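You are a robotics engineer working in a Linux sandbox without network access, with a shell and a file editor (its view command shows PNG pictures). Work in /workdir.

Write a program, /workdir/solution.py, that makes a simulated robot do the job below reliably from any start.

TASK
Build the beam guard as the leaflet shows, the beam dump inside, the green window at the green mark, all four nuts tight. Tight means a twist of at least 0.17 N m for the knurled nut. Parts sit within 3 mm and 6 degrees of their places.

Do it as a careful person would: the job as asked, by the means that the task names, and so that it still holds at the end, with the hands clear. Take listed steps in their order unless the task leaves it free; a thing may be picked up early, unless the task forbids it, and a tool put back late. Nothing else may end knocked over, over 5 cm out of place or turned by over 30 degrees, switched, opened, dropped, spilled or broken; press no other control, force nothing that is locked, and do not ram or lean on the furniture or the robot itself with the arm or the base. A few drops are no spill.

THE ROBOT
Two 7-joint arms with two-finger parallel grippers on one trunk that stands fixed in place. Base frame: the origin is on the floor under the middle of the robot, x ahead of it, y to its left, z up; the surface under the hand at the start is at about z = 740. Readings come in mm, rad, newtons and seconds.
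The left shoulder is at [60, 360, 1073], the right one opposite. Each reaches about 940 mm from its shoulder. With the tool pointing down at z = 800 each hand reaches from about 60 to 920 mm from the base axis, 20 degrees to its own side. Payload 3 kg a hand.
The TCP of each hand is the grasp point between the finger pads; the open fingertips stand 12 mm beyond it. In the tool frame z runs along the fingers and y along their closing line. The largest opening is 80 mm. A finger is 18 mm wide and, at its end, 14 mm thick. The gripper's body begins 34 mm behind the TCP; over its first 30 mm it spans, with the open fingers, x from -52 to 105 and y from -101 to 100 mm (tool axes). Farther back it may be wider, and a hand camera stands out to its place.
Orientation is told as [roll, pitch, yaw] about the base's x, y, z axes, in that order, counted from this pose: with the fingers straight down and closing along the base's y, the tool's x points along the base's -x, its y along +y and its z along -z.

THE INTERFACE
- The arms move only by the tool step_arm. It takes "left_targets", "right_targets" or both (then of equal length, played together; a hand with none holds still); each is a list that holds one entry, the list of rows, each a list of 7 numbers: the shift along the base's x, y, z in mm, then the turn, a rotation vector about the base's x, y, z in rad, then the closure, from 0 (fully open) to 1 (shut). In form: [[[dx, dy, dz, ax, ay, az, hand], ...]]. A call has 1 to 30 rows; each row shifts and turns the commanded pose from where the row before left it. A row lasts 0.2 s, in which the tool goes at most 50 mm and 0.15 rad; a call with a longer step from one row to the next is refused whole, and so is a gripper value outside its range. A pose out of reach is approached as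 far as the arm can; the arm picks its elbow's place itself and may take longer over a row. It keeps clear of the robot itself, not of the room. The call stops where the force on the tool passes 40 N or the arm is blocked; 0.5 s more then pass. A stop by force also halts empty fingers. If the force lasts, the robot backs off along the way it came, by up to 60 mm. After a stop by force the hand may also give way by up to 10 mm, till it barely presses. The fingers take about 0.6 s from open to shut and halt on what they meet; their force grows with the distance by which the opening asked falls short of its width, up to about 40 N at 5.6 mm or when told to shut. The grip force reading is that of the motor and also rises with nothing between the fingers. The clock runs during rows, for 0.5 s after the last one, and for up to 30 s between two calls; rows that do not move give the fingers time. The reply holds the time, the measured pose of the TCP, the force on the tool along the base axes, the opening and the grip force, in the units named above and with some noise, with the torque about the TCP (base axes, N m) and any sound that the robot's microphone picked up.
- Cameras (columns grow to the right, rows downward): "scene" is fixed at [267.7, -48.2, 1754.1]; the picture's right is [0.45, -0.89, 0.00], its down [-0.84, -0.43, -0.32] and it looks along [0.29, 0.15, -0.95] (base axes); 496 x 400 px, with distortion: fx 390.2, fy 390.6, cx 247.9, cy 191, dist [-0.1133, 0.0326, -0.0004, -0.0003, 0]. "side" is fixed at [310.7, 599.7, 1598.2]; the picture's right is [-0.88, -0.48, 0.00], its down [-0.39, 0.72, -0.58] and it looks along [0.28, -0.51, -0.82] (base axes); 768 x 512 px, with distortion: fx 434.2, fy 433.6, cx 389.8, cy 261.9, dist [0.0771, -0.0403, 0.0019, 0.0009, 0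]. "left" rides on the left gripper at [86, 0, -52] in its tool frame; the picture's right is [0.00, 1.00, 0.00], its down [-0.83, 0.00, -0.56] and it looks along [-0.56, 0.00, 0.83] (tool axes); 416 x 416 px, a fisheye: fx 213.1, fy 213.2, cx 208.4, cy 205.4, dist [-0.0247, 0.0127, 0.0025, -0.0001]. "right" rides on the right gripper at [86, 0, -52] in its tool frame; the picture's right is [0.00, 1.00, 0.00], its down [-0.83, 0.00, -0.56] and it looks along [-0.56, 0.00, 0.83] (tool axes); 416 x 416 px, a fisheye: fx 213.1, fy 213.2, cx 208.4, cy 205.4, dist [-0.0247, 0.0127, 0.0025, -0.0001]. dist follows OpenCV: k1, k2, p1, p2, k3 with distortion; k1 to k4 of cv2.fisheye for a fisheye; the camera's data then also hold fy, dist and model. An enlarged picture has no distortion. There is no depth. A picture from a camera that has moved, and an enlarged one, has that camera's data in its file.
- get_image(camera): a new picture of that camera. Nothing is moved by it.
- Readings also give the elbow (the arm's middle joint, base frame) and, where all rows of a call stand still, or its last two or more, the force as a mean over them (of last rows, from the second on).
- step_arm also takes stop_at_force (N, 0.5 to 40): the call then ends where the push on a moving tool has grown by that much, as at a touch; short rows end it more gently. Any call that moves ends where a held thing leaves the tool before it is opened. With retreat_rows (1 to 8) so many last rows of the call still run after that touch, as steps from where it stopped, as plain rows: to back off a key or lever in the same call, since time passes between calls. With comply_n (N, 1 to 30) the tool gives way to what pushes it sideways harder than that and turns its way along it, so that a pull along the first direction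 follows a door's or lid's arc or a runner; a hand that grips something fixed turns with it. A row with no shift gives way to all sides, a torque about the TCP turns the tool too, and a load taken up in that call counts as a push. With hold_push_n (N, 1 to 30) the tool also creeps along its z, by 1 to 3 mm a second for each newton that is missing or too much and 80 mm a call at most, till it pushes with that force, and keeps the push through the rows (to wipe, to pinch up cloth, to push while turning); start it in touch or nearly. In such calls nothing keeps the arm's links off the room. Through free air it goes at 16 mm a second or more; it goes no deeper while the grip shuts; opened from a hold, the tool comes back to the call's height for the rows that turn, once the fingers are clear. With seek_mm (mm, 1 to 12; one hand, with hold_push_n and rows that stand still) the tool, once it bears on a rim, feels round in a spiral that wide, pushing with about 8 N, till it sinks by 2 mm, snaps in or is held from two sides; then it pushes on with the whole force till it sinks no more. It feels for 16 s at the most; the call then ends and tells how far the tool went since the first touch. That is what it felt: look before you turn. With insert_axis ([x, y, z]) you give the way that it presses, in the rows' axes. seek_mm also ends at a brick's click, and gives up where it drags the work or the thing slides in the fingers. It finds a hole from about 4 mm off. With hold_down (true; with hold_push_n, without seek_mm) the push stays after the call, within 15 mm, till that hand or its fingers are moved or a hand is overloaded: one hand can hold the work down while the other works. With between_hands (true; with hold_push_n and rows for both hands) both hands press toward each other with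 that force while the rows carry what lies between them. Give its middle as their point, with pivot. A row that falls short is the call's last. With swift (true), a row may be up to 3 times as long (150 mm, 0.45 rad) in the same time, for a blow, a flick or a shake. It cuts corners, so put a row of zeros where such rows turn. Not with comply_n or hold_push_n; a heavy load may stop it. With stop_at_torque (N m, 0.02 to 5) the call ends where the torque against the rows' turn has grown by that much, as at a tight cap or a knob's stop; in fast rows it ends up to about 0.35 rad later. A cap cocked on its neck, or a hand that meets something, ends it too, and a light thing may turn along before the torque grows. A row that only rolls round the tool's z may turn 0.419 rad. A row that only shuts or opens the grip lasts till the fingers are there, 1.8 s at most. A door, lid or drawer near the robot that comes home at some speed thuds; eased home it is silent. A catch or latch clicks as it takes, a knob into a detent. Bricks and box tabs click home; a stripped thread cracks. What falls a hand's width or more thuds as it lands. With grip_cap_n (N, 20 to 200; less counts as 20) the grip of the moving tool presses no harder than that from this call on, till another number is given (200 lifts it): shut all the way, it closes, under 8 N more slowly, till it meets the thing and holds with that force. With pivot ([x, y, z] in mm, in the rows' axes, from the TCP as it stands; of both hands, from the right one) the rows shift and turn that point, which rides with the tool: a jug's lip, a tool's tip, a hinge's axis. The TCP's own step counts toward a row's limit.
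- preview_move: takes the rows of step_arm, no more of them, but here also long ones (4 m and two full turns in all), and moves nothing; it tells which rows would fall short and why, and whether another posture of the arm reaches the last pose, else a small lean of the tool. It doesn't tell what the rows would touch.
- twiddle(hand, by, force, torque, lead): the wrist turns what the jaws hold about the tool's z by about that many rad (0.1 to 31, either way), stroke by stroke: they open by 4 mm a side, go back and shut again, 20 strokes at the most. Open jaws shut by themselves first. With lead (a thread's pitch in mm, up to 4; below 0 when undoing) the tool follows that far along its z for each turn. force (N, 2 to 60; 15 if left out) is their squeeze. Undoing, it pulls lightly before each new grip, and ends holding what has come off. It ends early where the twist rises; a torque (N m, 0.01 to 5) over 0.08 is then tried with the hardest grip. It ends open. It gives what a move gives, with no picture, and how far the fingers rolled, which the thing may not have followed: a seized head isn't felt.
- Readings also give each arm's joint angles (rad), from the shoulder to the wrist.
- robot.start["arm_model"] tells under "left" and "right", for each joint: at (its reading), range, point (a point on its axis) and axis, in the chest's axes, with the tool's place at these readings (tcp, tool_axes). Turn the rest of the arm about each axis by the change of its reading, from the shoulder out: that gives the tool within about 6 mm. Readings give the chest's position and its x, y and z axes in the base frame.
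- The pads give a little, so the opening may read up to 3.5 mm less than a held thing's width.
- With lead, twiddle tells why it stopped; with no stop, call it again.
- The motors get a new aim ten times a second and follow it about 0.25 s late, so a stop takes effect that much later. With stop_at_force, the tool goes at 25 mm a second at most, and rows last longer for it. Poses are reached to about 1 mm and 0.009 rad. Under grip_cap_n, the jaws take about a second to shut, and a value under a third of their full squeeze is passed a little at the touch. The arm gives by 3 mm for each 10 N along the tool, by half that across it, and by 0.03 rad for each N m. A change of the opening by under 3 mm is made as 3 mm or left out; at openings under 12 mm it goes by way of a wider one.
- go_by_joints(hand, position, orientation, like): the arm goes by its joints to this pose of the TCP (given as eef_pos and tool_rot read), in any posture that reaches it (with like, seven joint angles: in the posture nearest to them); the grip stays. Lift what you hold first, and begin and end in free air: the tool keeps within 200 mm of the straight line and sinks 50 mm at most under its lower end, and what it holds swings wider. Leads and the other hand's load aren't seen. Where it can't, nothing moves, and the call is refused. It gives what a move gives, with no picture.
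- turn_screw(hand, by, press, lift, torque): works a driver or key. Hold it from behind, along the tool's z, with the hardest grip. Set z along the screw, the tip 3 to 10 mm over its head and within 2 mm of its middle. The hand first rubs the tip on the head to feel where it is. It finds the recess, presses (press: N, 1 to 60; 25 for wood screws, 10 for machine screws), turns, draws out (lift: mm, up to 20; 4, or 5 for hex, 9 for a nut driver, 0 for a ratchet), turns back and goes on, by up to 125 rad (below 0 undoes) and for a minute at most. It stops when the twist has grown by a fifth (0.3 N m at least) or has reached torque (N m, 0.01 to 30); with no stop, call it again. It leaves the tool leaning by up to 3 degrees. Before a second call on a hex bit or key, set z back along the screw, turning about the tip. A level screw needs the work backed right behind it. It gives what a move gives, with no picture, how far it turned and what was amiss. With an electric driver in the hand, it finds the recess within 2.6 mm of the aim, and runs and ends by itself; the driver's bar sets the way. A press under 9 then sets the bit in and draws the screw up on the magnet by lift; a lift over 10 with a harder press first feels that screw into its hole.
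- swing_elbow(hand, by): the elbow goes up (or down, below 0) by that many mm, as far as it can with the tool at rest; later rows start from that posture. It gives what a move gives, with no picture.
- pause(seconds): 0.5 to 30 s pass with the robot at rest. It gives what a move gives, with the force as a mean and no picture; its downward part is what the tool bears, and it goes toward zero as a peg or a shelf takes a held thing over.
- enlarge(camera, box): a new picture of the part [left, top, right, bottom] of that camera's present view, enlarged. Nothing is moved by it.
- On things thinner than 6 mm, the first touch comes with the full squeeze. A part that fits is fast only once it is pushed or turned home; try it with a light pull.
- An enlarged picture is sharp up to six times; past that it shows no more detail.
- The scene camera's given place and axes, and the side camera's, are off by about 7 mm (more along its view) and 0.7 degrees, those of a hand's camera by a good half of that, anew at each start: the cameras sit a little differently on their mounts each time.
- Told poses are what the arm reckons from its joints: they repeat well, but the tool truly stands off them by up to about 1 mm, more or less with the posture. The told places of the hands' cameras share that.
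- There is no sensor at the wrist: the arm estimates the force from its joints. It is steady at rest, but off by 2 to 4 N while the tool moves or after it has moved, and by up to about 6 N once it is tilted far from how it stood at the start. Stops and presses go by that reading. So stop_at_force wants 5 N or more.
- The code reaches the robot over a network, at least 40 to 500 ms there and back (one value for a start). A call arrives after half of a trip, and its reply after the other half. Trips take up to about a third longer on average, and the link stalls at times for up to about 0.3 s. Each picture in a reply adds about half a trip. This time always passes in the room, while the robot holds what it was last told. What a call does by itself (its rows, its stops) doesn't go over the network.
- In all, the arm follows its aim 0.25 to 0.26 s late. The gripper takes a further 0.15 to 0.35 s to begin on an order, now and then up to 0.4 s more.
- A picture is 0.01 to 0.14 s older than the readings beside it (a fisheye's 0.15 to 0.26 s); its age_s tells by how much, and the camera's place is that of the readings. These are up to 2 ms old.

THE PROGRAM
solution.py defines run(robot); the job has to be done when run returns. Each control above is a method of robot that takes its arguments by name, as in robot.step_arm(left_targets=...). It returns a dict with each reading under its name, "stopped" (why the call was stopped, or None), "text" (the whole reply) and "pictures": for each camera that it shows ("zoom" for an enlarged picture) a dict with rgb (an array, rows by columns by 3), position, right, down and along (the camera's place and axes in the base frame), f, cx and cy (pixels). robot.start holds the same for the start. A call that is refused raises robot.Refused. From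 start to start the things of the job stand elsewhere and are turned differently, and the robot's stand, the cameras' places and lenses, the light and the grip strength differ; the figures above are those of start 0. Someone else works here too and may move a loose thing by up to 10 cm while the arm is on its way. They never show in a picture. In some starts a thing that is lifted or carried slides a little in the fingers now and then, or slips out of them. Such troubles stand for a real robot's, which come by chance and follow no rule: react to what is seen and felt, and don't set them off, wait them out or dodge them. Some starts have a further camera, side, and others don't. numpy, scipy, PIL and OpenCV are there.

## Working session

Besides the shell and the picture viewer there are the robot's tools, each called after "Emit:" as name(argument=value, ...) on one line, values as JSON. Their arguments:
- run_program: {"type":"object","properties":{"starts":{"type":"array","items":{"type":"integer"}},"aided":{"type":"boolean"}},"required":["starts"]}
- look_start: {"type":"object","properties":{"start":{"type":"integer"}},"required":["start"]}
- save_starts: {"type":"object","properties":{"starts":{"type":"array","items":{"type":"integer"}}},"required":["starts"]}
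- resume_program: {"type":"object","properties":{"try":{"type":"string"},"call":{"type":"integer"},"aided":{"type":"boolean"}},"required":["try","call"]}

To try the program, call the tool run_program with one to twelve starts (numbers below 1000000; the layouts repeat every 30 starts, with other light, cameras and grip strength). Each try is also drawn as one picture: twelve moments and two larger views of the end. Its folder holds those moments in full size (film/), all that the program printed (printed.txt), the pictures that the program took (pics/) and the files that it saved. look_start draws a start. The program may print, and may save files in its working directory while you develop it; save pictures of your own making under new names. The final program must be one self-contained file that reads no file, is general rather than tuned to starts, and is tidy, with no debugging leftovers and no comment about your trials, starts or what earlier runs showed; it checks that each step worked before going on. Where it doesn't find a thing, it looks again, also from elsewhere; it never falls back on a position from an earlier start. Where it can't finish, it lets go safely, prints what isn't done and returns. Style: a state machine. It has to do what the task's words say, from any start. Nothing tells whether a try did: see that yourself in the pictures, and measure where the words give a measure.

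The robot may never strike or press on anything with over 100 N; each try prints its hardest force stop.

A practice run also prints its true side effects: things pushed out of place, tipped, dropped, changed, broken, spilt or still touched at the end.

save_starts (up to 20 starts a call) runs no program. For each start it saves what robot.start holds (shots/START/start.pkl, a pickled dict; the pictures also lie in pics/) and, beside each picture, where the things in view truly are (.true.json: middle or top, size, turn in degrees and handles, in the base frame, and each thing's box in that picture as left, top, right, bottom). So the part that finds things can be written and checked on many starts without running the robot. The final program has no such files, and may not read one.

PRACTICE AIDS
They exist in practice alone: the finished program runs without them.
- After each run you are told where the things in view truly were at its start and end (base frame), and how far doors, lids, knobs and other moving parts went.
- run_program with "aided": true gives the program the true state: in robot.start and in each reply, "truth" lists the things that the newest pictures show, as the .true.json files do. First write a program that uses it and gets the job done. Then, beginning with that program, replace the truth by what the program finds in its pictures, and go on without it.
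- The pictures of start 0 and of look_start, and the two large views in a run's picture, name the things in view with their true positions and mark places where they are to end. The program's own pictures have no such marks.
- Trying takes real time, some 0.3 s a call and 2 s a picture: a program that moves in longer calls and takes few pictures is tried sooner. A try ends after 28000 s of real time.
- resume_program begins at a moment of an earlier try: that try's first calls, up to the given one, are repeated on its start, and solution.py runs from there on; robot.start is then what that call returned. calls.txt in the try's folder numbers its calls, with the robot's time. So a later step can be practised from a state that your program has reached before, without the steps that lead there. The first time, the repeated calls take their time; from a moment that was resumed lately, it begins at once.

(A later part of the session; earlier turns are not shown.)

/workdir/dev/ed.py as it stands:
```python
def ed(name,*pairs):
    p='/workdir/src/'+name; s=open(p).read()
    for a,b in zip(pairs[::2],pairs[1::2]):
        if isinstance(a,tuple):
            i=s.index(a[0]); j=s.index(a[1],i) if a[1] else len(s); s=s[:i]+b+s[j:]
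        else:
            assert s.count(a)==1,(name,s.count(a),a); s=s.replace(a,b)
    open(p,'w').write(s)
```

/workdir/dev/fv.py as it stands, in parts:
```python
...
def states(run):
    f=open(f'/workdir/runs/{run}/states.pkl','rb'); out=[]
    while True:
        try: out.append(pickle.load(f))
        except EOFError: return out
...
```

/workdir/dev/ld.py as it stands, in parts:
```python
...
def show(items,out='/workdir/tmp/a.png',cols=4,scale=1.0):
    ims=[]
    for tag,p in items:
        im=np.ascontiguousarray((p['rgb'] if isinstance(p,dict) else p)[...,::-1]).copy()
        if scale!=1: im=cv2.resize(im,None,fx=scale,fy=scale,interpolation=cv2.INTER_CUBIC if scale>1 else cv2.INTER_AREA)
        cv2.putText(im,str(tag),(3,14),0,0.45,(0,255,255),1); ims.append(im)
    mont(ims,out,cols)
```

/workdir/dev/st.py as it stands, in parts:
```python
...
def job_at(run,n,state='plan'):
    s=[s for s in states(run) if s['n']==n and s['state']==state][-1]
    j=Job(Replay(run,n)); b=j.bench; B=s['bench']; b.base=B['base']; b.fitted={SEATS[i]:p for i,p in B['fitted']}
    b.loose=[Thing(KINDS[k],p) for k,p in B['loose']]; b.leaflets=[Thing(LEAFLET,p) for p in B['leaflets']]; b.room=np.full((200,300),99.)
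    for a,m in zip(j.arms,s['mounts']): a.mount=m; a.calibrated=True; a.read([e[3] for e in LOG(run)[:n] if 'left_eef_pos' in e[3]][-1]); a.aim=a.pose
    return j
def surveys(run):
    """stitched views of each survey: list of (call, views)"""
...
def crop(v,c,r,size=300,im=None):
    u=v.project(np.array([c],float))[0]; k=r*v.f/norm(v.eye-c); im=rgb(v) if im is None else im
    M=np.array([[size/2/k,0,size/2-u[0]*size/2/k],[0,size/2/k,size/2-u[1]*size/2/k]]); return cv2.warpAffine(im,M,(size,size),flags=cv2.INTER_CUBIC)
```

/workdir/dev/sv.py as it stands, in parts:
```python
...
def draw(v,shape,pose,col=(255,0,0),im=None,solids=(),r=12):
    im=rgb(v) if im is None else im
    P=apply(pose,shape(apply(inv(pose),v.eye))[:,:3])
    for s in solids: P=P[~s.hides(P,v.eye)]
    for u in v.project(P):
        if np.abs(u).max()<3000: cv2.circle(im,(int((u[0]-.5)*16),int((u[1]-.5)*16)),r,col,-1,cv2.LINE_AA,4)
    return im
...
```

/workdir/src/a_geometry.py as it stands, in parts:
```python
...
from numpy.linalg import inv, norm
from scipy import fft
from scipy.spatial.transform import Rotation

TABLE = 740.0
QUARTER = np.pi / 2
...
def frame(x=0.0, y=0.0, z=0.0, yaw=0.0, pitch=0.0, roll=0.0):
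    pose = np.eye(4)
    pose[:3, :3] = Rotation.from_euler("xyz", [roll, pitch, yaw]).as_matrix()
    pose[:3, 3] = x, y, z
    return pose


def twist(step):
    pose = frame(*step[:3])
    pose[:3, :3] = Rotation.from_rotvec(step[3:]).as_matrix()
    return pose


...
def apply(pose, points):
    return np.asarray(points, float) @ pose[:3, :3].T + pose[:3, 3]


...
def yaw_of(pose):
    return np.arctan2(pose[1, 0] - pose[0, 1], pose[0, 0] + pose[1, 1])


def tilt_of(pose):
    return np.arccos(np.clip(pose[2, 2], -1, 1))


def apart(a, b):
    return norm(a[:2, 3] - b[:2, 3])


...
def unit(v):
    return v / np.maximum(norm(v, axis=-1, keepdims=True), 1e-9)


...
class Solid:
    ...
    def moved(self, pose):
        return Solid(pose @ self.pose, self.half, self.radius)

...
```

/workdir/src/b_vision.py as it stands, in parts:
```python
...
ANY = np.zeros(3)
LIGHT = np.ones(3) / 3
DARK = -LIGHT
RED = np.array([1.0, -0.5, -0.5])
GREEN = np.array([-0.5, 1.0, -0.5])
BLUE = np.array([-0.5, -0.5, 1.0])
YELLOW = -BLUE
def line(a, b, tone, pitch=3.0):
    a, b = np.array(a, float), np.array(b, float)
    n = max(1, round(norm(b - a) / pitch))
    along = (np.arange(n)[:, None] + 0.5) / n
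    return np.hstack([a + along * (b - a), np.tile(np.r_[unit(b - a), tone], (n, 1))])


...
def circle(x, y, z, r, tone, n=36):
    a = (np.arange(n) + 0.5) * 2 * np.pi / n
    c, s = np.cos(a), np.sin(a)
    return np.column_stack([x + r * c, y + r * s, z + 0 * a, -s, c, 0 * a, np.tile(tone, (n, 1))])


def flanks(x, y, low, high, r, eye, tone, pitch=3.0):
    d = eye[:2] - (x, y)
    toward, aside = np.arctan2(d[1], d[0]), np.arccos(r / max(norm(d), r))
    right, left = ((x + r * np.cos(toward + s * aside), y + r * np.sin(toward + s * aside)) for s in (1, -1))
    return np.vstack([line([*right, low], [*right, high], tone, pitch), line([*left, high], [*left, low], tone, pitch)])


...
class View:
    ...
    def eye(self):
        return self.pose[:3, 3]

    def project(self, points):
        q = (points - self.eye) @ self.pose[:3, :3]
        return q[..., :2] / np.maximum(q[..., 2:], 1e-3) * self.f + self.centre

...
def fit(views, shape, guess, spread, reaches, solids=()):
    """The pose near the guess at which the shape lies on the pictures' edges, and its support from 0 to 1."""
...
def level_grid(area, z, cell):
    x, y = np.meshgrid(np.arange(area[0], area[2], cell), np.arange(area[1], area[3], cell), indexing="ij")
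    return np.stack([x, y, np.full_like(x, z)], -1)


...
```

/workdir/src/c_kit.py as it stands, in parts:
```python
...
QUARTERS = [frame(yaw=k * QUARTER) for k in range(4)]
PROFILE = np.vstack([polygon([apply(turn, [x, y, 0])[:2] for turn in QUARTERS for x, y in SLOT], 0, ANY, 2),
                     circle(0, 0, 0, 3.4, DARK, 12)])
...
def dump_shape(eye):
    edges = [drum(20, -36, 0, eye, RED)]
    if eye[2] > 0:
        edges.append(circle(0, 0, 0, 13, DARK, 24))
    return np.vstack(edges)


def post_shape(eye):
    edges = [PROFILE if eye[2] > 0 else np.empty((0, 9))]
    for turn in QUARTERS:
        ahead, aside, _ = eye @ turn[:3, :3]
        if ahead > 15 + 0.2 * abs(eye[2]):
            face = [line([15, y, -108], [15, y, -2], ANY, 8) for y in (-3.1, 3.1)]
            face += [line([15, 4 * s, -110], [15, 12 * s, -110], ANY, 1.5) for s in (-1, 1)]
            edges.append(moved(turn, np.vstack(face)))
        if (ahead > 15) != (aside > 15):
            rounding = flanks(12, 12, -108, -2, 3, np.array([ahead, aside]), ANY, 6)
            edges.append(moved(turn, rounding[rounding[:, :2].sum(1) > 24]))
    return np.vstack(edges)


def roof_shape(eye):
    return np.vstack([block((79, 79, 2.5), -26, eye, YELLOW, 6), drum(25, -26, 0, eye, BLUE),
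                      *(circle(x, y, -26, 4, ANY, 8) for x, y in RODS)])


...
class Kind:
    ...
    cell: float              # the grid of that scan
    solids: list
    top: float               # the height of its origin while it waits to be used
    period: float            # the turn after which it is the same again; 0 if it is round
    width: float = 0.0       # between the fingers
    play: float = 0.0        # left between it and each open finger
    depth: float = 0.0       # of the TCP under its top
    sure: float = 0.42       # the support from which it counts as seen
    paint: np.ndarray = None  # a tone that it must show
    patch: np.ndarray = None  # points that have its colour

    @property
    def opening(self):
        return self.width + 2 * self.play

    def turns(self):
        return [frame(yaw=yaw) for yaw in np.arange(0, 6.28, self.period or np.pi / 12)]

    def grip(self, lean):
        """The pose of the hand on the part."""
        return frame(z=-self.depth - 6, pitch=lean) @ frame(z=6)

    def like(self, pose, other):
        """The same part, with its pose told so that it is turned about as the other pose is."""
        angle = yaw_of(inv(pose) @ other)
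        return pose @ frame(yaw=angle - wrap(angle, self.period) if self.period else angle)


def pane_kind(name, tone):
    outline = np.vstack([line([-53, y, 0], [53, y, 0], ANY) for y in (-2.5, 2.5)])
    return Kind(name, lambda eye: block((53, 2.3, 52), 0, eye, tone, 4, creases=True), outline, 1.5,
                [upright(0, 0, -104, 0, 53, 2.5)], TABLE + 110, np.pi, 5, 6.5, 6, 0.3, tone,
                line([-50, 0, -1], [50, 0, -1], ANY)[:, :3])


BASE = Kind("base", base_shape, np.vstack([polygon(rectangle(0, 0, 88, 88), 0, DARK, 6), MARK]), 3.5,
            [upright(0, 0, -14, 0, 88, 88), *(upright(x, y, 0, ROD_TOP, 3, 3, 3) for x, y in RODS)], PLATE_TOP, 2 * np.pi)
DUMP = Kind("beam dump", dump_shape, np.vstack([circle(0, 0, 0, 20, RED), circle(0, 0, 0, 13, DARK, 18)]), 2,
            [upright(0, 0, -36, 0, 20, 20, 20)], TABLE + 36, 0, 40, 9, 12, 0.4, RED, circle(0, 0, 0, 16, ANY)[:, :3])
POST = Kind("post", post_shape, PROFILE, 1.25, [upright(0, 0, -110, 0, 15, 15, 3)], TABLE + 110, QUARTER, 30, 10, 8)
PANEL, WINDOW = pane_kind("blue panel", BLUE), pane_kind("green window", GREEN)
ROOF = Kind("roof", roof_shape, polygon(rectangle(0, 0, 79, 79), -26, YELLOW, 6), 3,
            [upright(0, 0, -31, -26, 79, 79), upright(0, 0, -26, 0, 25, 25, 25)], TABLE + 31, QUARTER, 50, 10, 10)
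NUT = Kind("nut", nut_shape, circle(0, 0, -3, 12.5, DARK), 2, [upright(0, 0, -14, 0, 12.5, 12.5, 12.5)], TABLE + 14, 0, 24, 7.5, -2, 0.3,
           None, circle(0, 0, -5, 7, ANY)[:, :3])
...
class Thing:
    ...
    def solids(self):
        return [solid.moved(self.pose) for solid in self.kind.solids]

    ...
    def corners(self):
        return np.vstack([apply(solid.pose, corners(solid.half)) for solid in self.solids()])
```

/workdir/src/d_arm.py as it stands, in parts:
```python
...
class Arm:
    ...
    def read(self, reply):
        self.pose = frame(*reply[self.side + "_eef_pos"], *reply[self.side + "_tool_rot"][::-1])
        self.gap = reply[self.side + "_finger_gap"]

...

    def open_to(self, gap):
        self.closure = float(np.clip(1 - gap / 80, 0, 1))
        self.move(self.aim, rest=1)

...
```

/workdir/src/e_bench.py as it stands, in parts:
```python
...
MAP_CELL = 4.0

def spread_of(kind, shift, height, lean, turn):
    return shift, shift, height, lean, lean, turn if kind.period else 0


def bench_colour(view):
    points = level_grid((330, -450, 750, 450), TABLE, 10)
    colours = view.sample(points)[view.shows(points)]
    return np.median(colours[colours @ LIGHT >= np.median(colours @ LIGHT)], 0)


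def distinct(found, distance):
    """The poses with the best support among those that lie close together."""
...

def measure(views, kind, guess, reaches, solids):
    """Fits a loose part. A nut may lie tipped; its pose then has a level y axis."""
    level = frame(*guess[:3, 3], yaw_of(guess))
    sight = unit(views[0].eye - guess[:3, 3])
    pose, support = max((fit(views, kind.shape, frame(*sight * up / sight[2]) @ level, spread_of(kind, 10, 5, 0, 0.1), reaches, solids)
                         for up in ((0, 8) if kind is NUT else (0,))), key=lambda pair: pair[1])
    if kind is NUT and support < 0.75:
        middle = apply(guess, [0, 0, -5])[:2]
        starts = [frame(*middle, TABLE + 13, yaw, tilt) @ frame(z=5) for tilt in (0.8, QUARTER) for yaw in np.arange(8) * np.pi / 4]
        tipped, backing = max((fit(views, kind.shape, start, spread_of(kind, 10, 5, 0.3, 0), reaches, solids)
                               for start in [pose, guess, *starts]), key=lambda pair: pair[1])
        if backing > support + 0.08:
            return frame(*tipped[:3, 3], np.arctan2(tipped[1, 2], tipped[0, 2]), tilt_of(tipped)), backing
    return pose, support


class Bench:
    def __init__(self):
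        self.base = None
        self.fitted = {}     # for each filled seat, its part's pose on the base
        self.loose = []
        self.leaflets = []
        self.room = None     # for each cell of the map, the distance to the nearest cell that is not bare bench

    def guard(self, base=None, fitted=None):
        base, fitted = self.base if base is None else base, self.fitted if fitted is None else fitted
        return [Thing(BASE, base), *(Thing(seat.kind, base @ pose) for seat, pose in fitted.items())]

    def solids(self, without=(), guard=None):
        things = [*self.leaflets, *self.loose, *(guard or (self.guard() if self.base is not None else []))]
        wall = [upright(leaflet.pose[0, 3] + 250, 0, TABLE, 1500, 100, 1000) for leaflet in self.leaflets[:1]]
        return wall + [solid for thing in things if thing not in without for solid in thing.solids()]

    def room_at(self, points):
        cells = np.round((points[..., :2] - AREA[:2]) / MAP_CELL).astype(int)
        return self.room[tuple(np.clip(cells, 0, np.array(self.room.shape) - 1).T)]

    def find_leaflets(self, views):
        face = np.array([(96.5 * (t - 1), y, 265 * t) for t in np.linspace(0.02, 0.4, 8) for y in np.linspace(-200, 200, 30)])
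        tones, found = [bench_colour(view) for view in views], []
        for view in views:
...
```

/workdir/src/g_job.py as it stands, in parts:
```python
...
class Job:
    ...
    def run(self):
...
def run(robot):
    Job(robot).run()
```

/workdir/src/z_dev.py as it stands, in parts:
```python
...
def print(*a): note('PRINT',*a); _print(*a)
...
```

View /workdir/tmp/a.png

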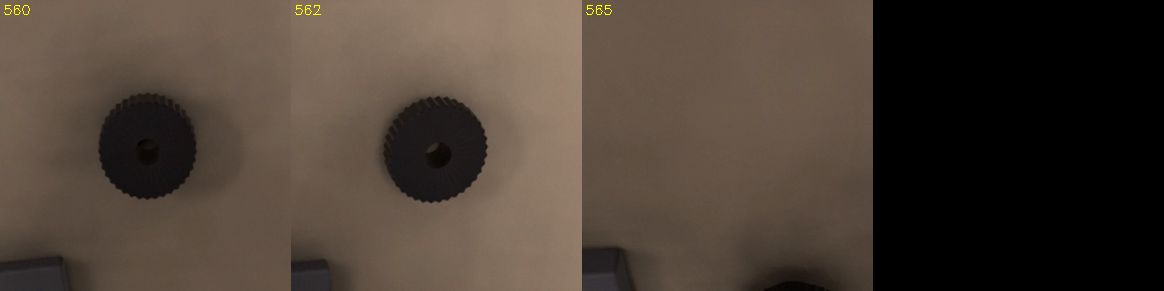

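```bash
cd /workdir/dev && cp -r ../src ../src_017 && python3 - <<'E'
from ed import ed
ed('a_geometry.py',"from scipy import fft\n","from scipy import fft, ndimage\n",
"def apart(a, b):",'''def angle_between(a, b):
    return np.arccos(np.clip(((a[..., :3, :3] * b[..., :3, :3]).sum((-1, -2)) - 1) / 2, -1, 1))


def apart(a, b):''')
ed('c_kit.py',
'''    if eye[2] > 0:
        edges.append(circle(0, 0, 0, 3.25, ANY, 12))
    return np.vstack(edges)
''','''    if abs(eye[2] + 7) > 7:
        edges.append(circle(0, 0, 0 if eye[2] > 0 else -14, 3.25, ANY, 12))
    return np.vstack(edges)
''',
('def post_shape','def roof_shape'),'''def post_shape(eye):
    edges = [moved(frame(z=0 if eye[2] > 0 else -110), PROFILE) if abs(eye[2] + 55) > 55 + 0.2 * norm(eye[:2]) else np.empty((0, 9))]
    for turn in QUARTERS:
        ahead, aside, _ = eye @ turn[:3, :3]
        if ahead > 15 + 0.2 * abs(eye[2]):
            face = [line([15, y, -108], [15, y, -2], ANY, 8) for y in (-3.1, 3.1)]
            face += [line([15, 4 * s, z], [15, 12 * s, z], ANY, 1.5) for s in (-1, 1) for z in (0, -110)
                     if (eye[2] - z) * (z + 55) < 11 * norm(eye[:2])]
            edges.append(moved(turn, np.vstack(face)))
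        if (ahead > 15) != (aside > 15):
            rounding = flanks(12, 12, -108, -2, 3, np.array([ahead, aside]), ANY, 6)
            edges.append(moved(turn, rounding[rounding[:, :2].sum(1) > 24]))
    return np.vstack(edges)


''',
('    paint: np.ndarray = None','def pane_kind'),'''    paint: np.ndarray = None  # a tone that it must show
    patch: np.ndarray = None  # points that have its colour
    two_ended: bool = False  # is the same upside down

    @property
    def opening(self):
        return self.width + 2 * self.play

    @property
    def middle(self):
        return np.mean([solid.pose[:3, 3] for solid in self.solids[:1]], 0)

    def overturned(self):
        return frame(*2 * self.middle, pitch=np.pi)

    def turns(self):
        """The ways in which the part is the same again."""
        turns = [frame(yaw=yaw) for yaw in np.arange(0, 6.28, self.period or np.pi / 12)]
        return np.array(turns + [self.overturned() @ turn for turn in turns if self.two_ended])

    def grip(self, lean):
        """The pose of the hand on the part. A leaning hand holds a pane toward its corner."""
        aside = 41 * np.sin(lean) if self.width < 10 else 0
        return frame(aside, 0, -self.depth - 6, pitch=lean) @ frame(z=6)

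    def like(self, pose, other):
        """The same part, with its pose told so that it is turned about as the other pose is."""
        poses = pose @ self.turns()
        pose = poses[np.argmin(angle_between(poses, other))]
        return pose if self.period else pose @ frame(yaw=yaw_of(inv(pose) @ other))


''',
"return np.mean([solid.pose[:3, 3] for solid in self.solids[:1]], 0)","return self.solids[0].pose[:3, 3]",
"line([-50, 0, -1], [50, 0, -1], ANY)[:, :3])","line([-50, 0, -1], [50, 0, -1], ANY)[:, :3], two_ended=True)",
"QUARTER, 30, 10, 8)","QUARTER, 30, 10, 8,\n            two_ended=True)",
"TABLE + 31, QUARTER, 50, 10, 10)","TABLE + 31, QUARTER, 50, 10, 10, 0.42,\n            YELLOW)",
"0, 24, 7.5, -2, 0.3,","0, 24, 7.5, -0.5, 0.3,",
)
ed('d_arm.py',"    def open_to(self, gap):",'''    def raise_elbow(self):
        self.read(self.robot.swing_elbow(hand=self.side, by=300))
        self.aim = self.pose

    def open_to(self, gap):''')
ed('e_bench.py',
('def measure','class Bench'),'''def measure(views, kind, guess, reaches, solids):
    """Fits a loose part, which may lie tipped. Of poses that fit about as well, one that is level or shows its top wins."""
    def merit(found):
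        pose, support = found
        return support + 0.06 * (tilt_of(pose) < 1e-4) + 0.04 * np.mean([apply(inv(pose), view.eye)[2] > 0 for view in views])

    def free(start):
        return fit(views, kind.shape, start, spread_of(kind, 10, 10, 0.2, 0.1), reaches, solids)

    found = [free(guess)]
    if tilt_of(guess) < 0.3:
        level, sight = frame(*guess[:3, 3], yaw_of(guess)), unit(views[0].eye - guess[:3, 3])
        found += [fit(views, kind.shape, frame(*sight * up / sight[2]) @ level, spread_of(kind, 10, 5, 0, 0.1), reaches, solids)
                  for up in ((0, 8) if kind is NUT else (0,))]
    if not kind.period:
        if max(support for _, support in found) < 0.75:
            found += [free(frame(*apply(guess, kind.middle), yaw, tilt) @ frame(*-kind.middle))
                      for tilt in (0.8, QUARTER) for yaw in np.arange(8) * np.pi / 4]
        found.append(free(max(found, key=merit)[0] @ (frame(z=-10, pitch=np.pi) if kind is NUT else kind.overturned())))
    pose, support = max(found, key=merit)
    if not kind.period and tilt_of(pose) > 1e-4:
        pose = frame(*pose[:3, 3], np.arctan2(pose[1, 2], pose[0, 2]), tilt_of(pose))
    return pose, support


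def likeness(view, kind, solids):
    """For each pixel, from 0 to 1, how much it looks like this kind of part; NaN where a known thing stands."""
    colour = cv2.GaussianBlur(view.log, (0, 0), 1) - bench_colour(view).astype(np.float32)
    if kind is POST:
        slope = cv2.Sobel(colour @ LIGHT, -1, 1, 0) + 1j * cv2.Sobel(colour @ LIGHT, -1, 0, 1)
        stripes = np.abs(ndimage.gaussian_filter(slope ** 2 / (np.abs(slope) ** 2 + 0.04), 2.5))
        like = np.clip(3 * stripes, 0, 1) * np.clip((0.45 - np.max([colour @ tone for tone in (RED, GREEN, BLUE, YELLOW)], 0)) / 0.1, 0, 1)
    elif kind is NUT:
        like = np.clip((colour @ DARK - 0.5) / 0.4, 0, 1) * (colour @ BLUE < 0.4)
    else:
        like = np.clip((colour @ kind.paint - 0.15) / 0.15, 0, 1) * (colour @ kind.paint >= np.max([colour @ tone for tone in (RED, GREEN, BLUE, YELLOW)], 0))
    hidden = np.zeros(like.shape, np.uint8)
    for solid in solids:
        points = apply(solid.pose, corners(np.add(solid.half, 1)))
        if solid.half[2] > 0.2 * solid.half[0] and apply(inv(view.pose), points)[:, 2].min() > 20:
            cv2.fillConvexPoly(hidden, cv2.convexHull(view.project(points).astype(np.int32)), 1)
    return np.where(hidden, np.nan, like).astype(np.float32)


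def hunt(views, kind, area, solids):
    """Finds parts that lie anyhow: carves out the space that looks like the part in all views, lays the part into it in
    many ways, and fits the best of those to the edges. Gives poses with their supports, the best first."""
    grid = np.stack([level_grid(area, z, MAP_CELL) for z in np.arange(TABLE + 2, TABLE + 160, MAP_CELL)], 2)
    seen = []
    for view in views:
        at = view.project(grid.reshape(len(grid), -1, 3)).astype(np.float32) - 0.5
        seen.append(cv2.remap(likeness(view, kind, solids), at, None, cv2.INTER_NEAREST, borderValue=np.nan).reshape(grid.shape[:3]))
    count = np.sum(~np.isnan(seen), 0)
    hull = np.pad(np.nan_to_num(np.fmin.reduce(seen) + np.nansum(seen, 0) / np.maximum(count, 1)) / 2 * count / (count + 0.3), 50)

    skin = kind.solids[0].skin(max(kind.solids[0].half) / 2.1) - kind.middle
    body = skin - 2 * np.sign(skin) * (np.abs(skin) > 2)
    size = np.clip(np.median(kind.solids[0].half), 8, 25) / MAP_CELL
    blobs = ndimage.gaussian_filter(hull, 0.6 * size) - 0.6 * ndimage.gaussian_filter(hull, 1.5 * size)
    sites = np.argwhere((blobs == ndimage.maximum_filter(blobs, 15)) & (blobs > 0.05))
    turned = np.array([twist([0, 0, 0, *turn]) for turn in Rotation.random(2000 if kind.period else 300, random_state=0).as_rotvec()])
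    strides = np.array(hull.strides) // hull.itemsize
    inner, outer = (np.round(points @ turned[:, :3, :3].swapaxes(1, 2) / MAP_CELL).astype(int) @ strides for points in (body, skin + 7 * unit(skin)))
    found = []
    for site in sorted(sites, key=lambda site: -blobs[tuple(site)])[:6]:
        reach = int(norm(skin, axis=1).max() / MAP_CELL / 2) + 3
        cells = site + np.argwhere(np.ones((2 * reach + 1,) * 3)) - reach
        cells = cells[hull[tuple(cells.T)] > 0.4]
        if len(cells) == 0:
            continue
        cells = cells[np.random.default_rng(0).permutation(len(cells))[:600]]
        scores = np.array([hull.take(cell + inner).mean(1) - 0.3 * hull.take(cell + outer).mean(1) for cell in cells @ strides])
        best, starts = scores.max(0), []
        for _ in range(16):
            i = np.argmax(best)
            starts.append(frame(*grid[0, 0, 0] + (cells[np.argmax(scores[:, i])] - 50) * MAP_CELL) @ turned[i] @ frame(*-kind.middle))
            best[angle_between(turned[:, None], turned[i] @ kind.turns()).min(1) < (0.25 if kind.period else 0.6)] = -1
        found.append(max((fit(views, kind.shape, start, spread_of(kind, 15, 15, 0.3, 0.3), (8, 6, 4, 3, 2, 1.5), solids) for start in starts),
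                         key=lambda pair: pair[1]))
    return distinct([measure(views, kind, kind.like(pose, np.eye(4)), (3, 2, 1.5), solids) for pose, support in found if support > 0.25], 20)


''',
"def spread_of(kind, shift, height, lean, turn):","def spread_of(kind, shift, height, lean, turn):",
)
E
cat > t23.py <<'E'
from st import *
out=[]
for run,c,k,kind in(('017_start13',(473,-74,790),1+1,POST),('017_start19',(428,-340,755),1,POST),('017_start5',(666,-32,772),1,DUMP),('014_start1',None,-1,DUMP),('017_start6',(486,105,747),-1,NUT)):
    n,V=surveys(run)[k]
    s=[s for s in states(run) if s['n']>n and s['state']=='plan'][0]; j=job_at(run,s['n']); b=j.bench
    if c is None: c=b.base[:3,3]
    b.loose=[t for t in b.loose if not(t.kind is kind and norm(t.pose[:2,3]-c[:2])<60)]
    t=time.time(); R=hunt(V,kind,(c[0]-200,c[1]-200,c[0]+200,c[1]+200),b.solids()); print(run,f'{time.time()-t:.0f}s',*[(apply(p,kind.middle).round(),round(np.degrees(tilt_of(p))),round(float(s),2)) for p,s in R[:3]])
    v=min(V,key=lambda v:norm(v.project(np.array([c],float))[0]-np.array(v.log.shape[1::-1])/2))
    out+=[(run[4:],crop(v,c,100,240,draw(v,kind.shape,R[0][0]) if R else None)),('like',crop(v,c,100,240,np.dstack([(np.nan_to_num(likeness(v,kind,b.solids()),nan=.5)*255).astype(np.uint8)]*3)))]
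show(out,cols=5)
E
python3 t23.py
```

```text
017_start13 11s (array([ 607., -184.,  760.]), 83, 0.51) (array([472., -72., 798.]), 28, 0.44) (array([451., -91., 844.]), 35, 0.34)
017_start19 8s (array([ 429., -342.,  758.]), 91, 0.8) (array([ 425., -338.,  773.]), 67, 0.61) (array([ 422., -302.,  840.]), 38, 0.42)
017_start5 3s (array([666., -32., 773.]), 0, 0.59)
014_start1 4s (array([ 549., -167.,  771.]), 87, 0.6)
017_start6 6s (array([663.,   1., 746.]), 72, 1.0) (array([539.,  50., 740.]), 124, 1.0) (array([678., 149., 746.]), 55, 0.96)
```

View /workdir/tmp/a.png

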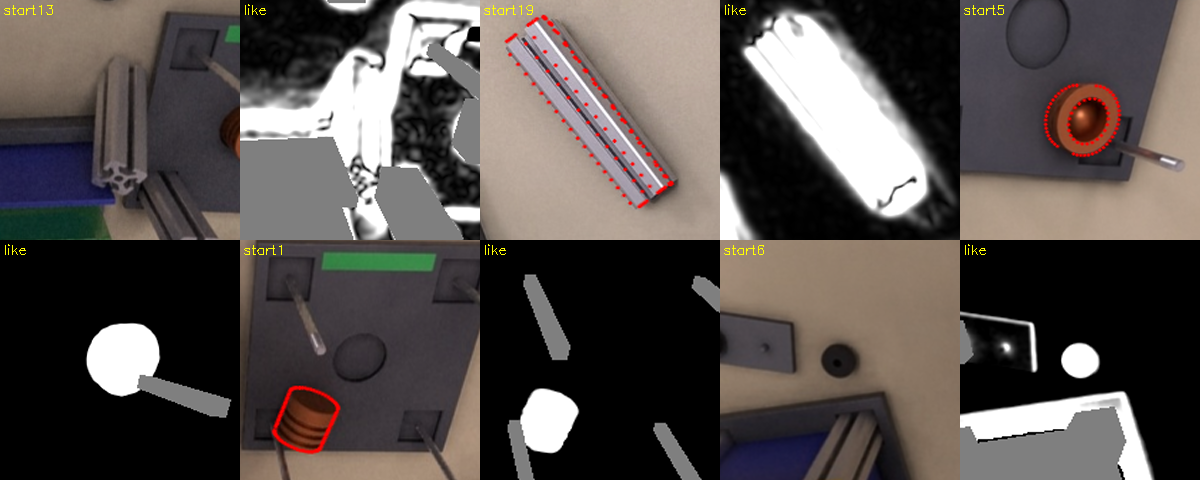

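```bash
cd /workdir; wc -l src/*.py; cat src/a_geometry.py src/b_vision.py
```

```text
  118 src/a_geometry.py
  224 src/b_vision.py
  166 src/c_kit.py
  161 src/d_arm.py
  194 src/e_bench.py
  132 src/f_plan.py
  394 src/g_job.py
   21 src/y_ex.py
   71 src/z_dev.py
 1481 total
"""Builds the beam guard: dump, posts, panels, window, roof, nuts.

Lengths are in mm, angles in rad. Poses are 4 x 4 matrices with z up: a part's origin is the middle of its top, a hand's
is its TCP, with the fingers closing along y and the camera on the -x side.
"""
from dataclasses import dataclass
from enum import Enum, auto
from functools import cache
from itertools import groupby, product
from typing import Callable

import cv2
import numpy as np
from numpy.linalg import inv, norm
from scipy import fft, ndimage
from scipy.spatial.transform import Rotation

TABLE = 740.0
QUARTER = np.pi / 2


# ---------------------------------------------------------------- geometry

def frame(x=0.0, y=0.0, z=0.0, yaw=0.0, pitch=0.0, roll=0.0):
    pose = np.eye(4)
    pose[:3, :3] = Rotation.from_euler("xyz", [roll, pitch, yaw]).as_matrix()
    pose[:3, 3] = x, y, z
    return pose


def twist(step):
    pose = frame(*step[:3])
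    pose[:3, :3] = Rotation.from_rotvec(step[3:]).as_matrix()
    return pose


def untwist(pose):
    return np.r_[pose[:3, 3], Rotation.from_matrix(pose[:3, :3]).as_rotvec()]


def apply(pose, points):
    return np.asarray(points, float) @ pose[:3, :3].T + pose[:3, 3]


def raised(pose, dz):
    return frame(z=dz) @ pose


def at_height(pose, z):
    return raised(pose, z - pose[2, 3])


def yaw_of(pose):
    return np.arctan2(pose[1, 0] - pose[0, 1], pose[0, 0] + pose[1, 1])


def tilt_of(pose):
    return np.arccos(np.clip(pose[2, 2], -1, 1))


def angle_between(a, b):
    return np.arccos(np.clip(((a[..., :3, :3] * b[..., :3, :3]).sum((-1, -2)) - 1) / 2, -1, 1))


def apart(a, b):
    return norm(a[:2, 3] - b[:2, 3])


def wrap(angle, period=2 * np.pi):
    return (angle + period / 2) % period - period / 2


def unit(v):
    return v / np.maximum(norm(v, axis=-1, keepdims=True), 1e-9)


def corners(half):
    return np.array(list(product((-1, 1), repeat=3))) * np.asarray(half, float)


@dataclass
class Solid:
    """A box whose edges along z are rounded."""
    pose: np.ndarray
    half: tuple
    radius: float = 0.0

    def moved(self, pose):
        return Solid(pose @ self.pose, self.half, self.radius)

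    def distance(self, points):
        out = np.abs((points - self.pose[:3, 3]) @ self.pose[:3, :3]) - self.half
        aside = norm(np.maximum(out[..., :2] + self.radius, 0), axis=-1) - self.radius
        return np.where(out[..., 2] > 0, np.hypot(np.maximum(aside, 0), out[..., 2]), aside)

    def hides(self, points, eye):
        origin = (eye - self.pose[:3, 3]) @ self.pose[:3, :3]
        ray = (points - eye) @ self.pose[:3, :3]
        ray[np.abs(ray) < 1e-9] = 1e-9
        half = np.array(self.half) - 0.15 * self.radius * np.array([1, 1, 0])
        a, b = (-half - origin) / ray, (half - origin) / ray
        enter, leave = np.minimum(a, b).max(1), np.maximum(a, b).min(1)
        return (enter < leave) & (leave > 0) & (enter < 1 - 4 / norm(ray, axis=1))

    def skin(self, pitch=8.0):
        axes = [np.linspace(-h, h, int(2 * h / pitch) + 2) for h in self.half]
        points = np.stack(np.meshgrid(*axes), -1).reshape(-1, 3)
        points = points[(np.abs(points) >= np.array(self.half) - 1e-6).any(1)]
        core = np.clip(points[:, :2], self.radius - np.array(self.half[:2]), np.array(self.half[:2]) - self.radius)
        out = points[:, :2] - core
        points[:, :2] = core + unit(out) * np.minimum(norm(out, axis=1, keepdims=True), self.radius)
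        return apply(self.pose, points)


def upright(x, y, low, high, hx, hy, radius=0.0):
    return Solid(frame(x, y, (low + high) / 2), (hx, hy, (high - low) / 2), radius)


# ---------------------------------------------------------------- edge models
# An edge model has one row for each point: place, direction, and the tone of colour that grows to its left.

ANY = np.zeros(3)
LIGHT = np.ones(3) / 3
DARK = -LIGHT
RED = np.array([1.0, -0.5, -0.5])
GREEN = np.array([-0.5, 1.0, -0.5])
BLUE = np.array([-0.5, -0.5, 1.0])
YELLOW = -BLUE


def line(a, b, tone, pitch=3.0):
    a, b = np.array(a, float), np.array(b, float)
    n = max(1, round(norm(b - a) / pitch))
    along = (np.arange(n)[:, None] + 0.5) / n
    return np.hstack([a + along * (b - a), np.tile(np.r_[unit(b - a), tone], (n, 1))])


def polygon(xy, z, tone, pitch=3.0):
    return np.vstack([line([*xy[i - 1], z], [*xy[i], z], tone, pitch) for i in range(len(xy))])


def rectangle(x, y, hx, hy):
    return [(x - hx, y - hy), (x + hx, y - hy), (x + hx, y + hy), (x - hx, y + hy)]


def circle(x, y, z, r, tone, n=36):
    a = (np.arange(n) + 0.5) * 2 * np.pi / n
    c, s = np.cos(a), np.sin(a)
    return np.column_stack([x + r * c, y + r * s, z + 0 * a, -s, c, 0 * a, np.tile(tone, (n, 1))])


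def flanks(x, y, low, high, r, eye, tone, pitch=3.0):
    d = eye[:2] - (x, y)
    toward, aside = np.arctan2(d[1], d[0]), np.arccos(r / max(norm(d), r))
    right, left = ((x + r * np.cos(toward + s * aside), y + r * np.sin(toward + s * aside)) for s in (1, -1))
    return np.vstack([line([*right, low], [*right, high], tone, pitch), line([*left, high], [*left, low], tone, pitch)])


def block(half, top, eye, tone, pitch, creases=False):
    """The outline of a box as the eye sees it, and on request the edges within that outline."""
    half, middle = np.array(half, float), np.array([0, 0, top - half[2]])
    faces = [sign * axis for axis in np.eye(3) for sign in (1, -1)]
    shown = [(eye - middle) @ face > half @ np.abs(face) for face in faces]
    edges = [np.empty((0, 9))]
    for (i, face), (j, other) in product(enumerate(faces), repeat=2):
        if shown[i] and face @ other == 0 and (not shown[j] or (creases and i < j)):
            at, along = middle + (face + other) * half, np.cross(face, other) * (half - 0.7)
            edges.append(line(at - along, at + along, ANY if shown[j] else tone, min(pitch, norm(along) / (5 if creases else 2))))
    return np.vstack(edges)


def drum(r, low, high, eye, tone, n=48):
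    """The outline of a cylinder as the eye sees it."""
    edges = [flanks(0, 0, low + 1, high - 1, r, eye, tone, 2)] if norm(eye[:2]) > r + 0.3 * abs(eye[2]) else []
    for z, up in ((high, 1), (low, -1)):
        rim = circle(0, 0, z, r, tone, n)
        wall = ((eye - rim[:, :3])[:, :2] * rim[:, :2]).sum(1) > 0
        cap = (eye[2] - z) * up > 0
        rim[:, 3:6] *= up if cap else -up
        edges.append(rim[wall != cap])
    return np.vstack(edges)


def moved(pose, edges):
    return np.hstack([apply(pose, edges[:, :3]), edges[:, 3:6] @ pose[:3, :3].T, edges[:, 6:]])


# ---------------------------------------------------------------- pictures

MOUNT = frame(-86.4, 0, 52.0, QUARTER) @ frame(roll=np.pi - np.arcsin(0.5627))


class View:
    """An undistorted picture, in the logarithm of its colours, from a hand's camera."""

    def __init__(self, log, f, centre, hand, mount):
        self.log, self.f, self.centre, self.hand = log, f, np.array(centre), hand
        self.pose = hand @ mount
        self.screen = []     # the solids of the hand that were in the way

    @property
    def eye(self):
        return self.pose[:3, 3]

    def project(self, points):
        q = (points - self.eye) @ self.pose[:3, :3]
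        return q[..., :2] / np.maximum(q[..., 2:], 1e-3) * self.f + self.centre

    def shows(self, points):
        at = self.project(points)
        return np.minimum(at, self.log.shape[1::-1] - at).min(-1) > 3

    def sample(self, points, blur=0.0):
        grid = np.clip(self.project(points) - 0.5, -9, 9999).astype(np.float32).reshape(len(points), -1, 2)
        log = cv2.GaussianBlur(self.log, (0, 0), blur) if blur > 0.6 else self.log
        return cv2.remap(log, grid, None, cv2.INTER_LINEAR, borderMode=cv2.BORDER_REPLICATE).reshape(points.shape)


def stitch(tiles, mount):
    """Joins overlapping views that were taken from one place."""
    f = tiles[0].f
    low = np.min([-tile.centre / tile.f for tile in tiles], 0)
    high = np.max([(tile.log.shape[1::-1] - tile.centre) / tile.f for tile in tiles], 0)
    rays = np.stack(np.meshgrid(*(np.arange(a + 0.5 / f, b, 1 / f) for a, b in zip(low, high))), -1)
    total, weights = 0, 0
    for tile in tiles:
        at = (rays * tile.f + tile.centre).astype(np.float32)
        weight = np.maximum(np.minimum(at, tile.log.shape[1::-1] - at).min(-1, keepdims=True), 1e-6)
        total += weight * cv2.remap(tile.log, at - 0.5, None, cv2.INTER_LINEAR, borderMode=cv2.BORDER_REPLICATE)
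        weights += weight
    return View((total / weights).astype(np.float32), f, -low * f, tiles[0].hand, mount)


def match_edges(view, shape, pose, reach, solids):
    """For each visible point of the shape: where it is, which way is across, how far off the nearest edge in the picture
    lies, how clear that edge is, and the size of a pixel there."""
    edges = moved(pose, shape(apply(inv(pose), view.eye)))
    edges = edges[view.shows(edges[:, :3])]
    for solid in [*solids, *view.screen]:
        edges = edges[~solid.hides(edges[:, :3], view.eye)]
    if len(edges) == 0:
        return np.empty((0, 9))
    points, along, tone = edges[:, :3], edges[:, 3:6], edges[:, 6:]
    ray = points - view.eye
    side = unit(np.cross(along, ray))
    pixel = (ray @ view.pose[:3, 2]) ** 2 / norm(ray, axis=1) / view.f
    half = np.maximum(reach, 2.5 * pixel)
    n = int(np.clip(np.ceil(np.median(half / pixel) / 0.8), 4, 24))
    across = (np.arange(-n - 3, n + 4) * (half / n)[:, None])[:, :, None, None] * side[:, None, None]
    ahead = (np.arange(-2, 3) * np.maximum(pixel, 0.2)[:, None])[:, None, :, None] * unit(np.cross(ray, side))[:, None, None]
    profile = view.sample(points[:, None, None] + across + ahead).mean(2)
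    slope = (2 * (profile[:, 3:-1] - profile[:, 1:-3]) + profile[:, 4:] - profile[:, :-4]) / 3
    rise = np.where(tone.any(1)[:, None], (slope * tone[:, None]).sum(2), norm(slope, axis=2) / 1.7)
    peaks = np.where((rise[:, 1:-1] >= rise[:, :-2]) & (rise[:, 1:-1] > rise[:, 2:]), rise[:, 1:-1], -1)
    i, k = np.arange(len(edges)), np.argmax(peaks * np.exp(-0.7 * (np.arange(-n, n + 1) / n) ** 2), 1)
    a, b, c = rise[i, k], rise[i, k + 1], rise[i, k + 2]
    offset = (k - n + np.clip(0.5 * (a - c) / np.minimum(a - 2 * b + c, -1e-9), -0.5, 0.5)) * half / n
    return np.column_stack([points, side, offset, np.clip(peaks[i, k] / 0.06 - 0.5, 0, 1), pixel])


def leverage(matches, pose):
    """How far each matched point moves across its edge for a small step of the pose."""
    normal = matches[:, 3:6] @ pose[:3, :3]
    return np.hstack([normal, np.cross(apply(inv(pose), matches[:, :3]), normal)])


def solve(jacobian, matches, reach, error, spread):
    """A robust step toward the edges, held back by a prior, and the share of the points that then lie on an edge."""
    offset, weight, pixel = matches[:, 6:].T
    scale, firm = np.maximum(reach / 3, 0.7 * pixel), 1 / np.maximum(spread, 1e-7) ** 2
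    step = np.zeros(len(spread))
    for soft in (4, 2, 1, 1, 1):
        w = weight / (1 + ((jacobian @ step - offset) / (soft * scale)) ** 2) ** 2 / (3 * scale) ** 2
        step = np.linalg.solve(jacobian.T @ (w[:, None] * jacobian) + np.diag(firm), jacobian.T @ (w * offset) - firm * error)
    return step, np.mean(weight * (np.abs(jacobian @ step - offset) < np.maximum(max(0.4, reach / 3), pixel)))


def fit(views, shape, guess, spread, reaches, solids=()):
    """The pose near the guess at which the shape lies on the pictures' edges, and its support from 0 to 1."""
    pose, support = guess, 0.0
    for reach in reaches:
        matches = np.vstack([match_edges(view, shape, pose, reach, solids) for view in views])
        if len(matches) < 20:
            return guess, 0.0
        step, support = solve(leverage(matches, pose), matches, reach, untwist(inv(guess) @ pose), np.array(spread))
        pose = pose @ twist(step)
    return pose, support


def fit_mount(views, shape, pose):
    """Finds where the camera sits on its hand from views of one level thing. Gives that, the thing's pose and the support."""
    error, spread = np.eye(4), np.array([50, 50, 0, 0, 0, 1, 3, 3, 3, 0.006, 0.006, 0.006])
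    for reach in (10, 8, 5, 3, 1.5, 1, 0.7):
        for view in views:
            view.pose = view.hand @ MOUNT @ error
        matches = [match_edges(view, shape, pose, reach, ()) for view in views]
        jacobian = np.vstack([np.hstack([leverage(m, pose), -leverage(m, view.pose)]) for m, view in zip(matches, views)])
        step, support = solve(jacobian, np.vstack(matches), reach, np.r_[np.zeros(6), untwist(error)], spread)
        pose, error = pose @ twist(step[:6]), error @ twist(step[6:])
    return MOUNT @ error, pose, support


def level_grid(area, z, cell):
    x, y = np.meshgrid(np.arange(area[0], area[2], cell), np.arange(area[1], area[3], cell), indexing="ij")
    return np.stack([x, y, np.full_like(x, z)], -1)


def scan(view, edges, kind, area, count):
    """The places and turns in the area at which a flat edge model best matches the view, the best first."""
    z, radius, cell = np.median(edges[:, 2]), norm(edges[:, :2], axis=1).max(), kind.cell
    grid = level_grid(np.array(area) + radius * np.array([-1, -1, 1, 1]), z, cell)
    colour, shown = view.sample(grid, 0.4 * cell * view.f / (view.eye[2] - z)), view.shows(grid)
    if kind.paint is not None:
        painted = ((colour - np.median(colour[shown], 0)) @ kind.paint > 0.25).astype(np.uint8)
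        shown &= cv2.dilate(painted, np.ones((5, 5))) > 0
    slope = (cv2.Sobel(colour, -1, 0, 1) + 1j * cv2.Sobel(colour, -1, 1, 0)) * shown[..., None] / 4
    size, layers = [fft.next_fast_len(n) for n in shown.shape], []
    for tone in np.unique(edges[:, 6:], axis=0):
        power = 1 if tone.any() else 2
        field = slope @ tone if tone.any() else (slope ** 2).mean(2)
        field /= np.maximum(np.abs(field), 0.12 ** power)
        layers.append((edges[(edges[:, 6:] == tone).all(1)], power, fft.fft2(field.astype(np.complex64), size)))
    yaws = np.linspace(0, kind.period, max(1, round(kind.period * radius / cell / 2)), endpoint=False)
    best, best_yaw = np.zeros(size), np.zeros(size)
    for yaw in yaws:
        spectrum = 0
        for part, power, field in layers:
            at = (part[:, 0] + 1j * part[:, 1]) * np.exp(1j * yaw) / cell
            stamp = np.zeros(size, np.complex64)
            np.add.at(stamp, (np.round(at.real).astype(int), np.round(at.imag).astype(int)),
                      (1j * (part[:, 3] + 1j * part[:, 4]) * np.exp(1j * yaw)) ** power)
            spectrum = spectrum + field * fft.fft2(stamp).conj()
        score = fft.ifft2(spectrum).real / len(edges)
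        best_yaw[score > best] = yaw
        best = np.maximum(best, score)
    rim = int(radius / cell)
    best, best_yaw, grid = (a[rim:len(shown) - rim, rim:shown.shape[1] - rim] for a in (best, best_yaw, grid))
    peaks = np.argwhere((best > 0.2) & (best == cv2.dilate(np.ascontiguousarray(best), np.ones((11, 11)))))
    peaks = sorted(map(tuple, peaks), key=lambda peak: -best[peak])[:count]
    return [(frame(*grid[peak][:2], 0, best_yaw[peak]), best[peak]) for peak in peaks]
```

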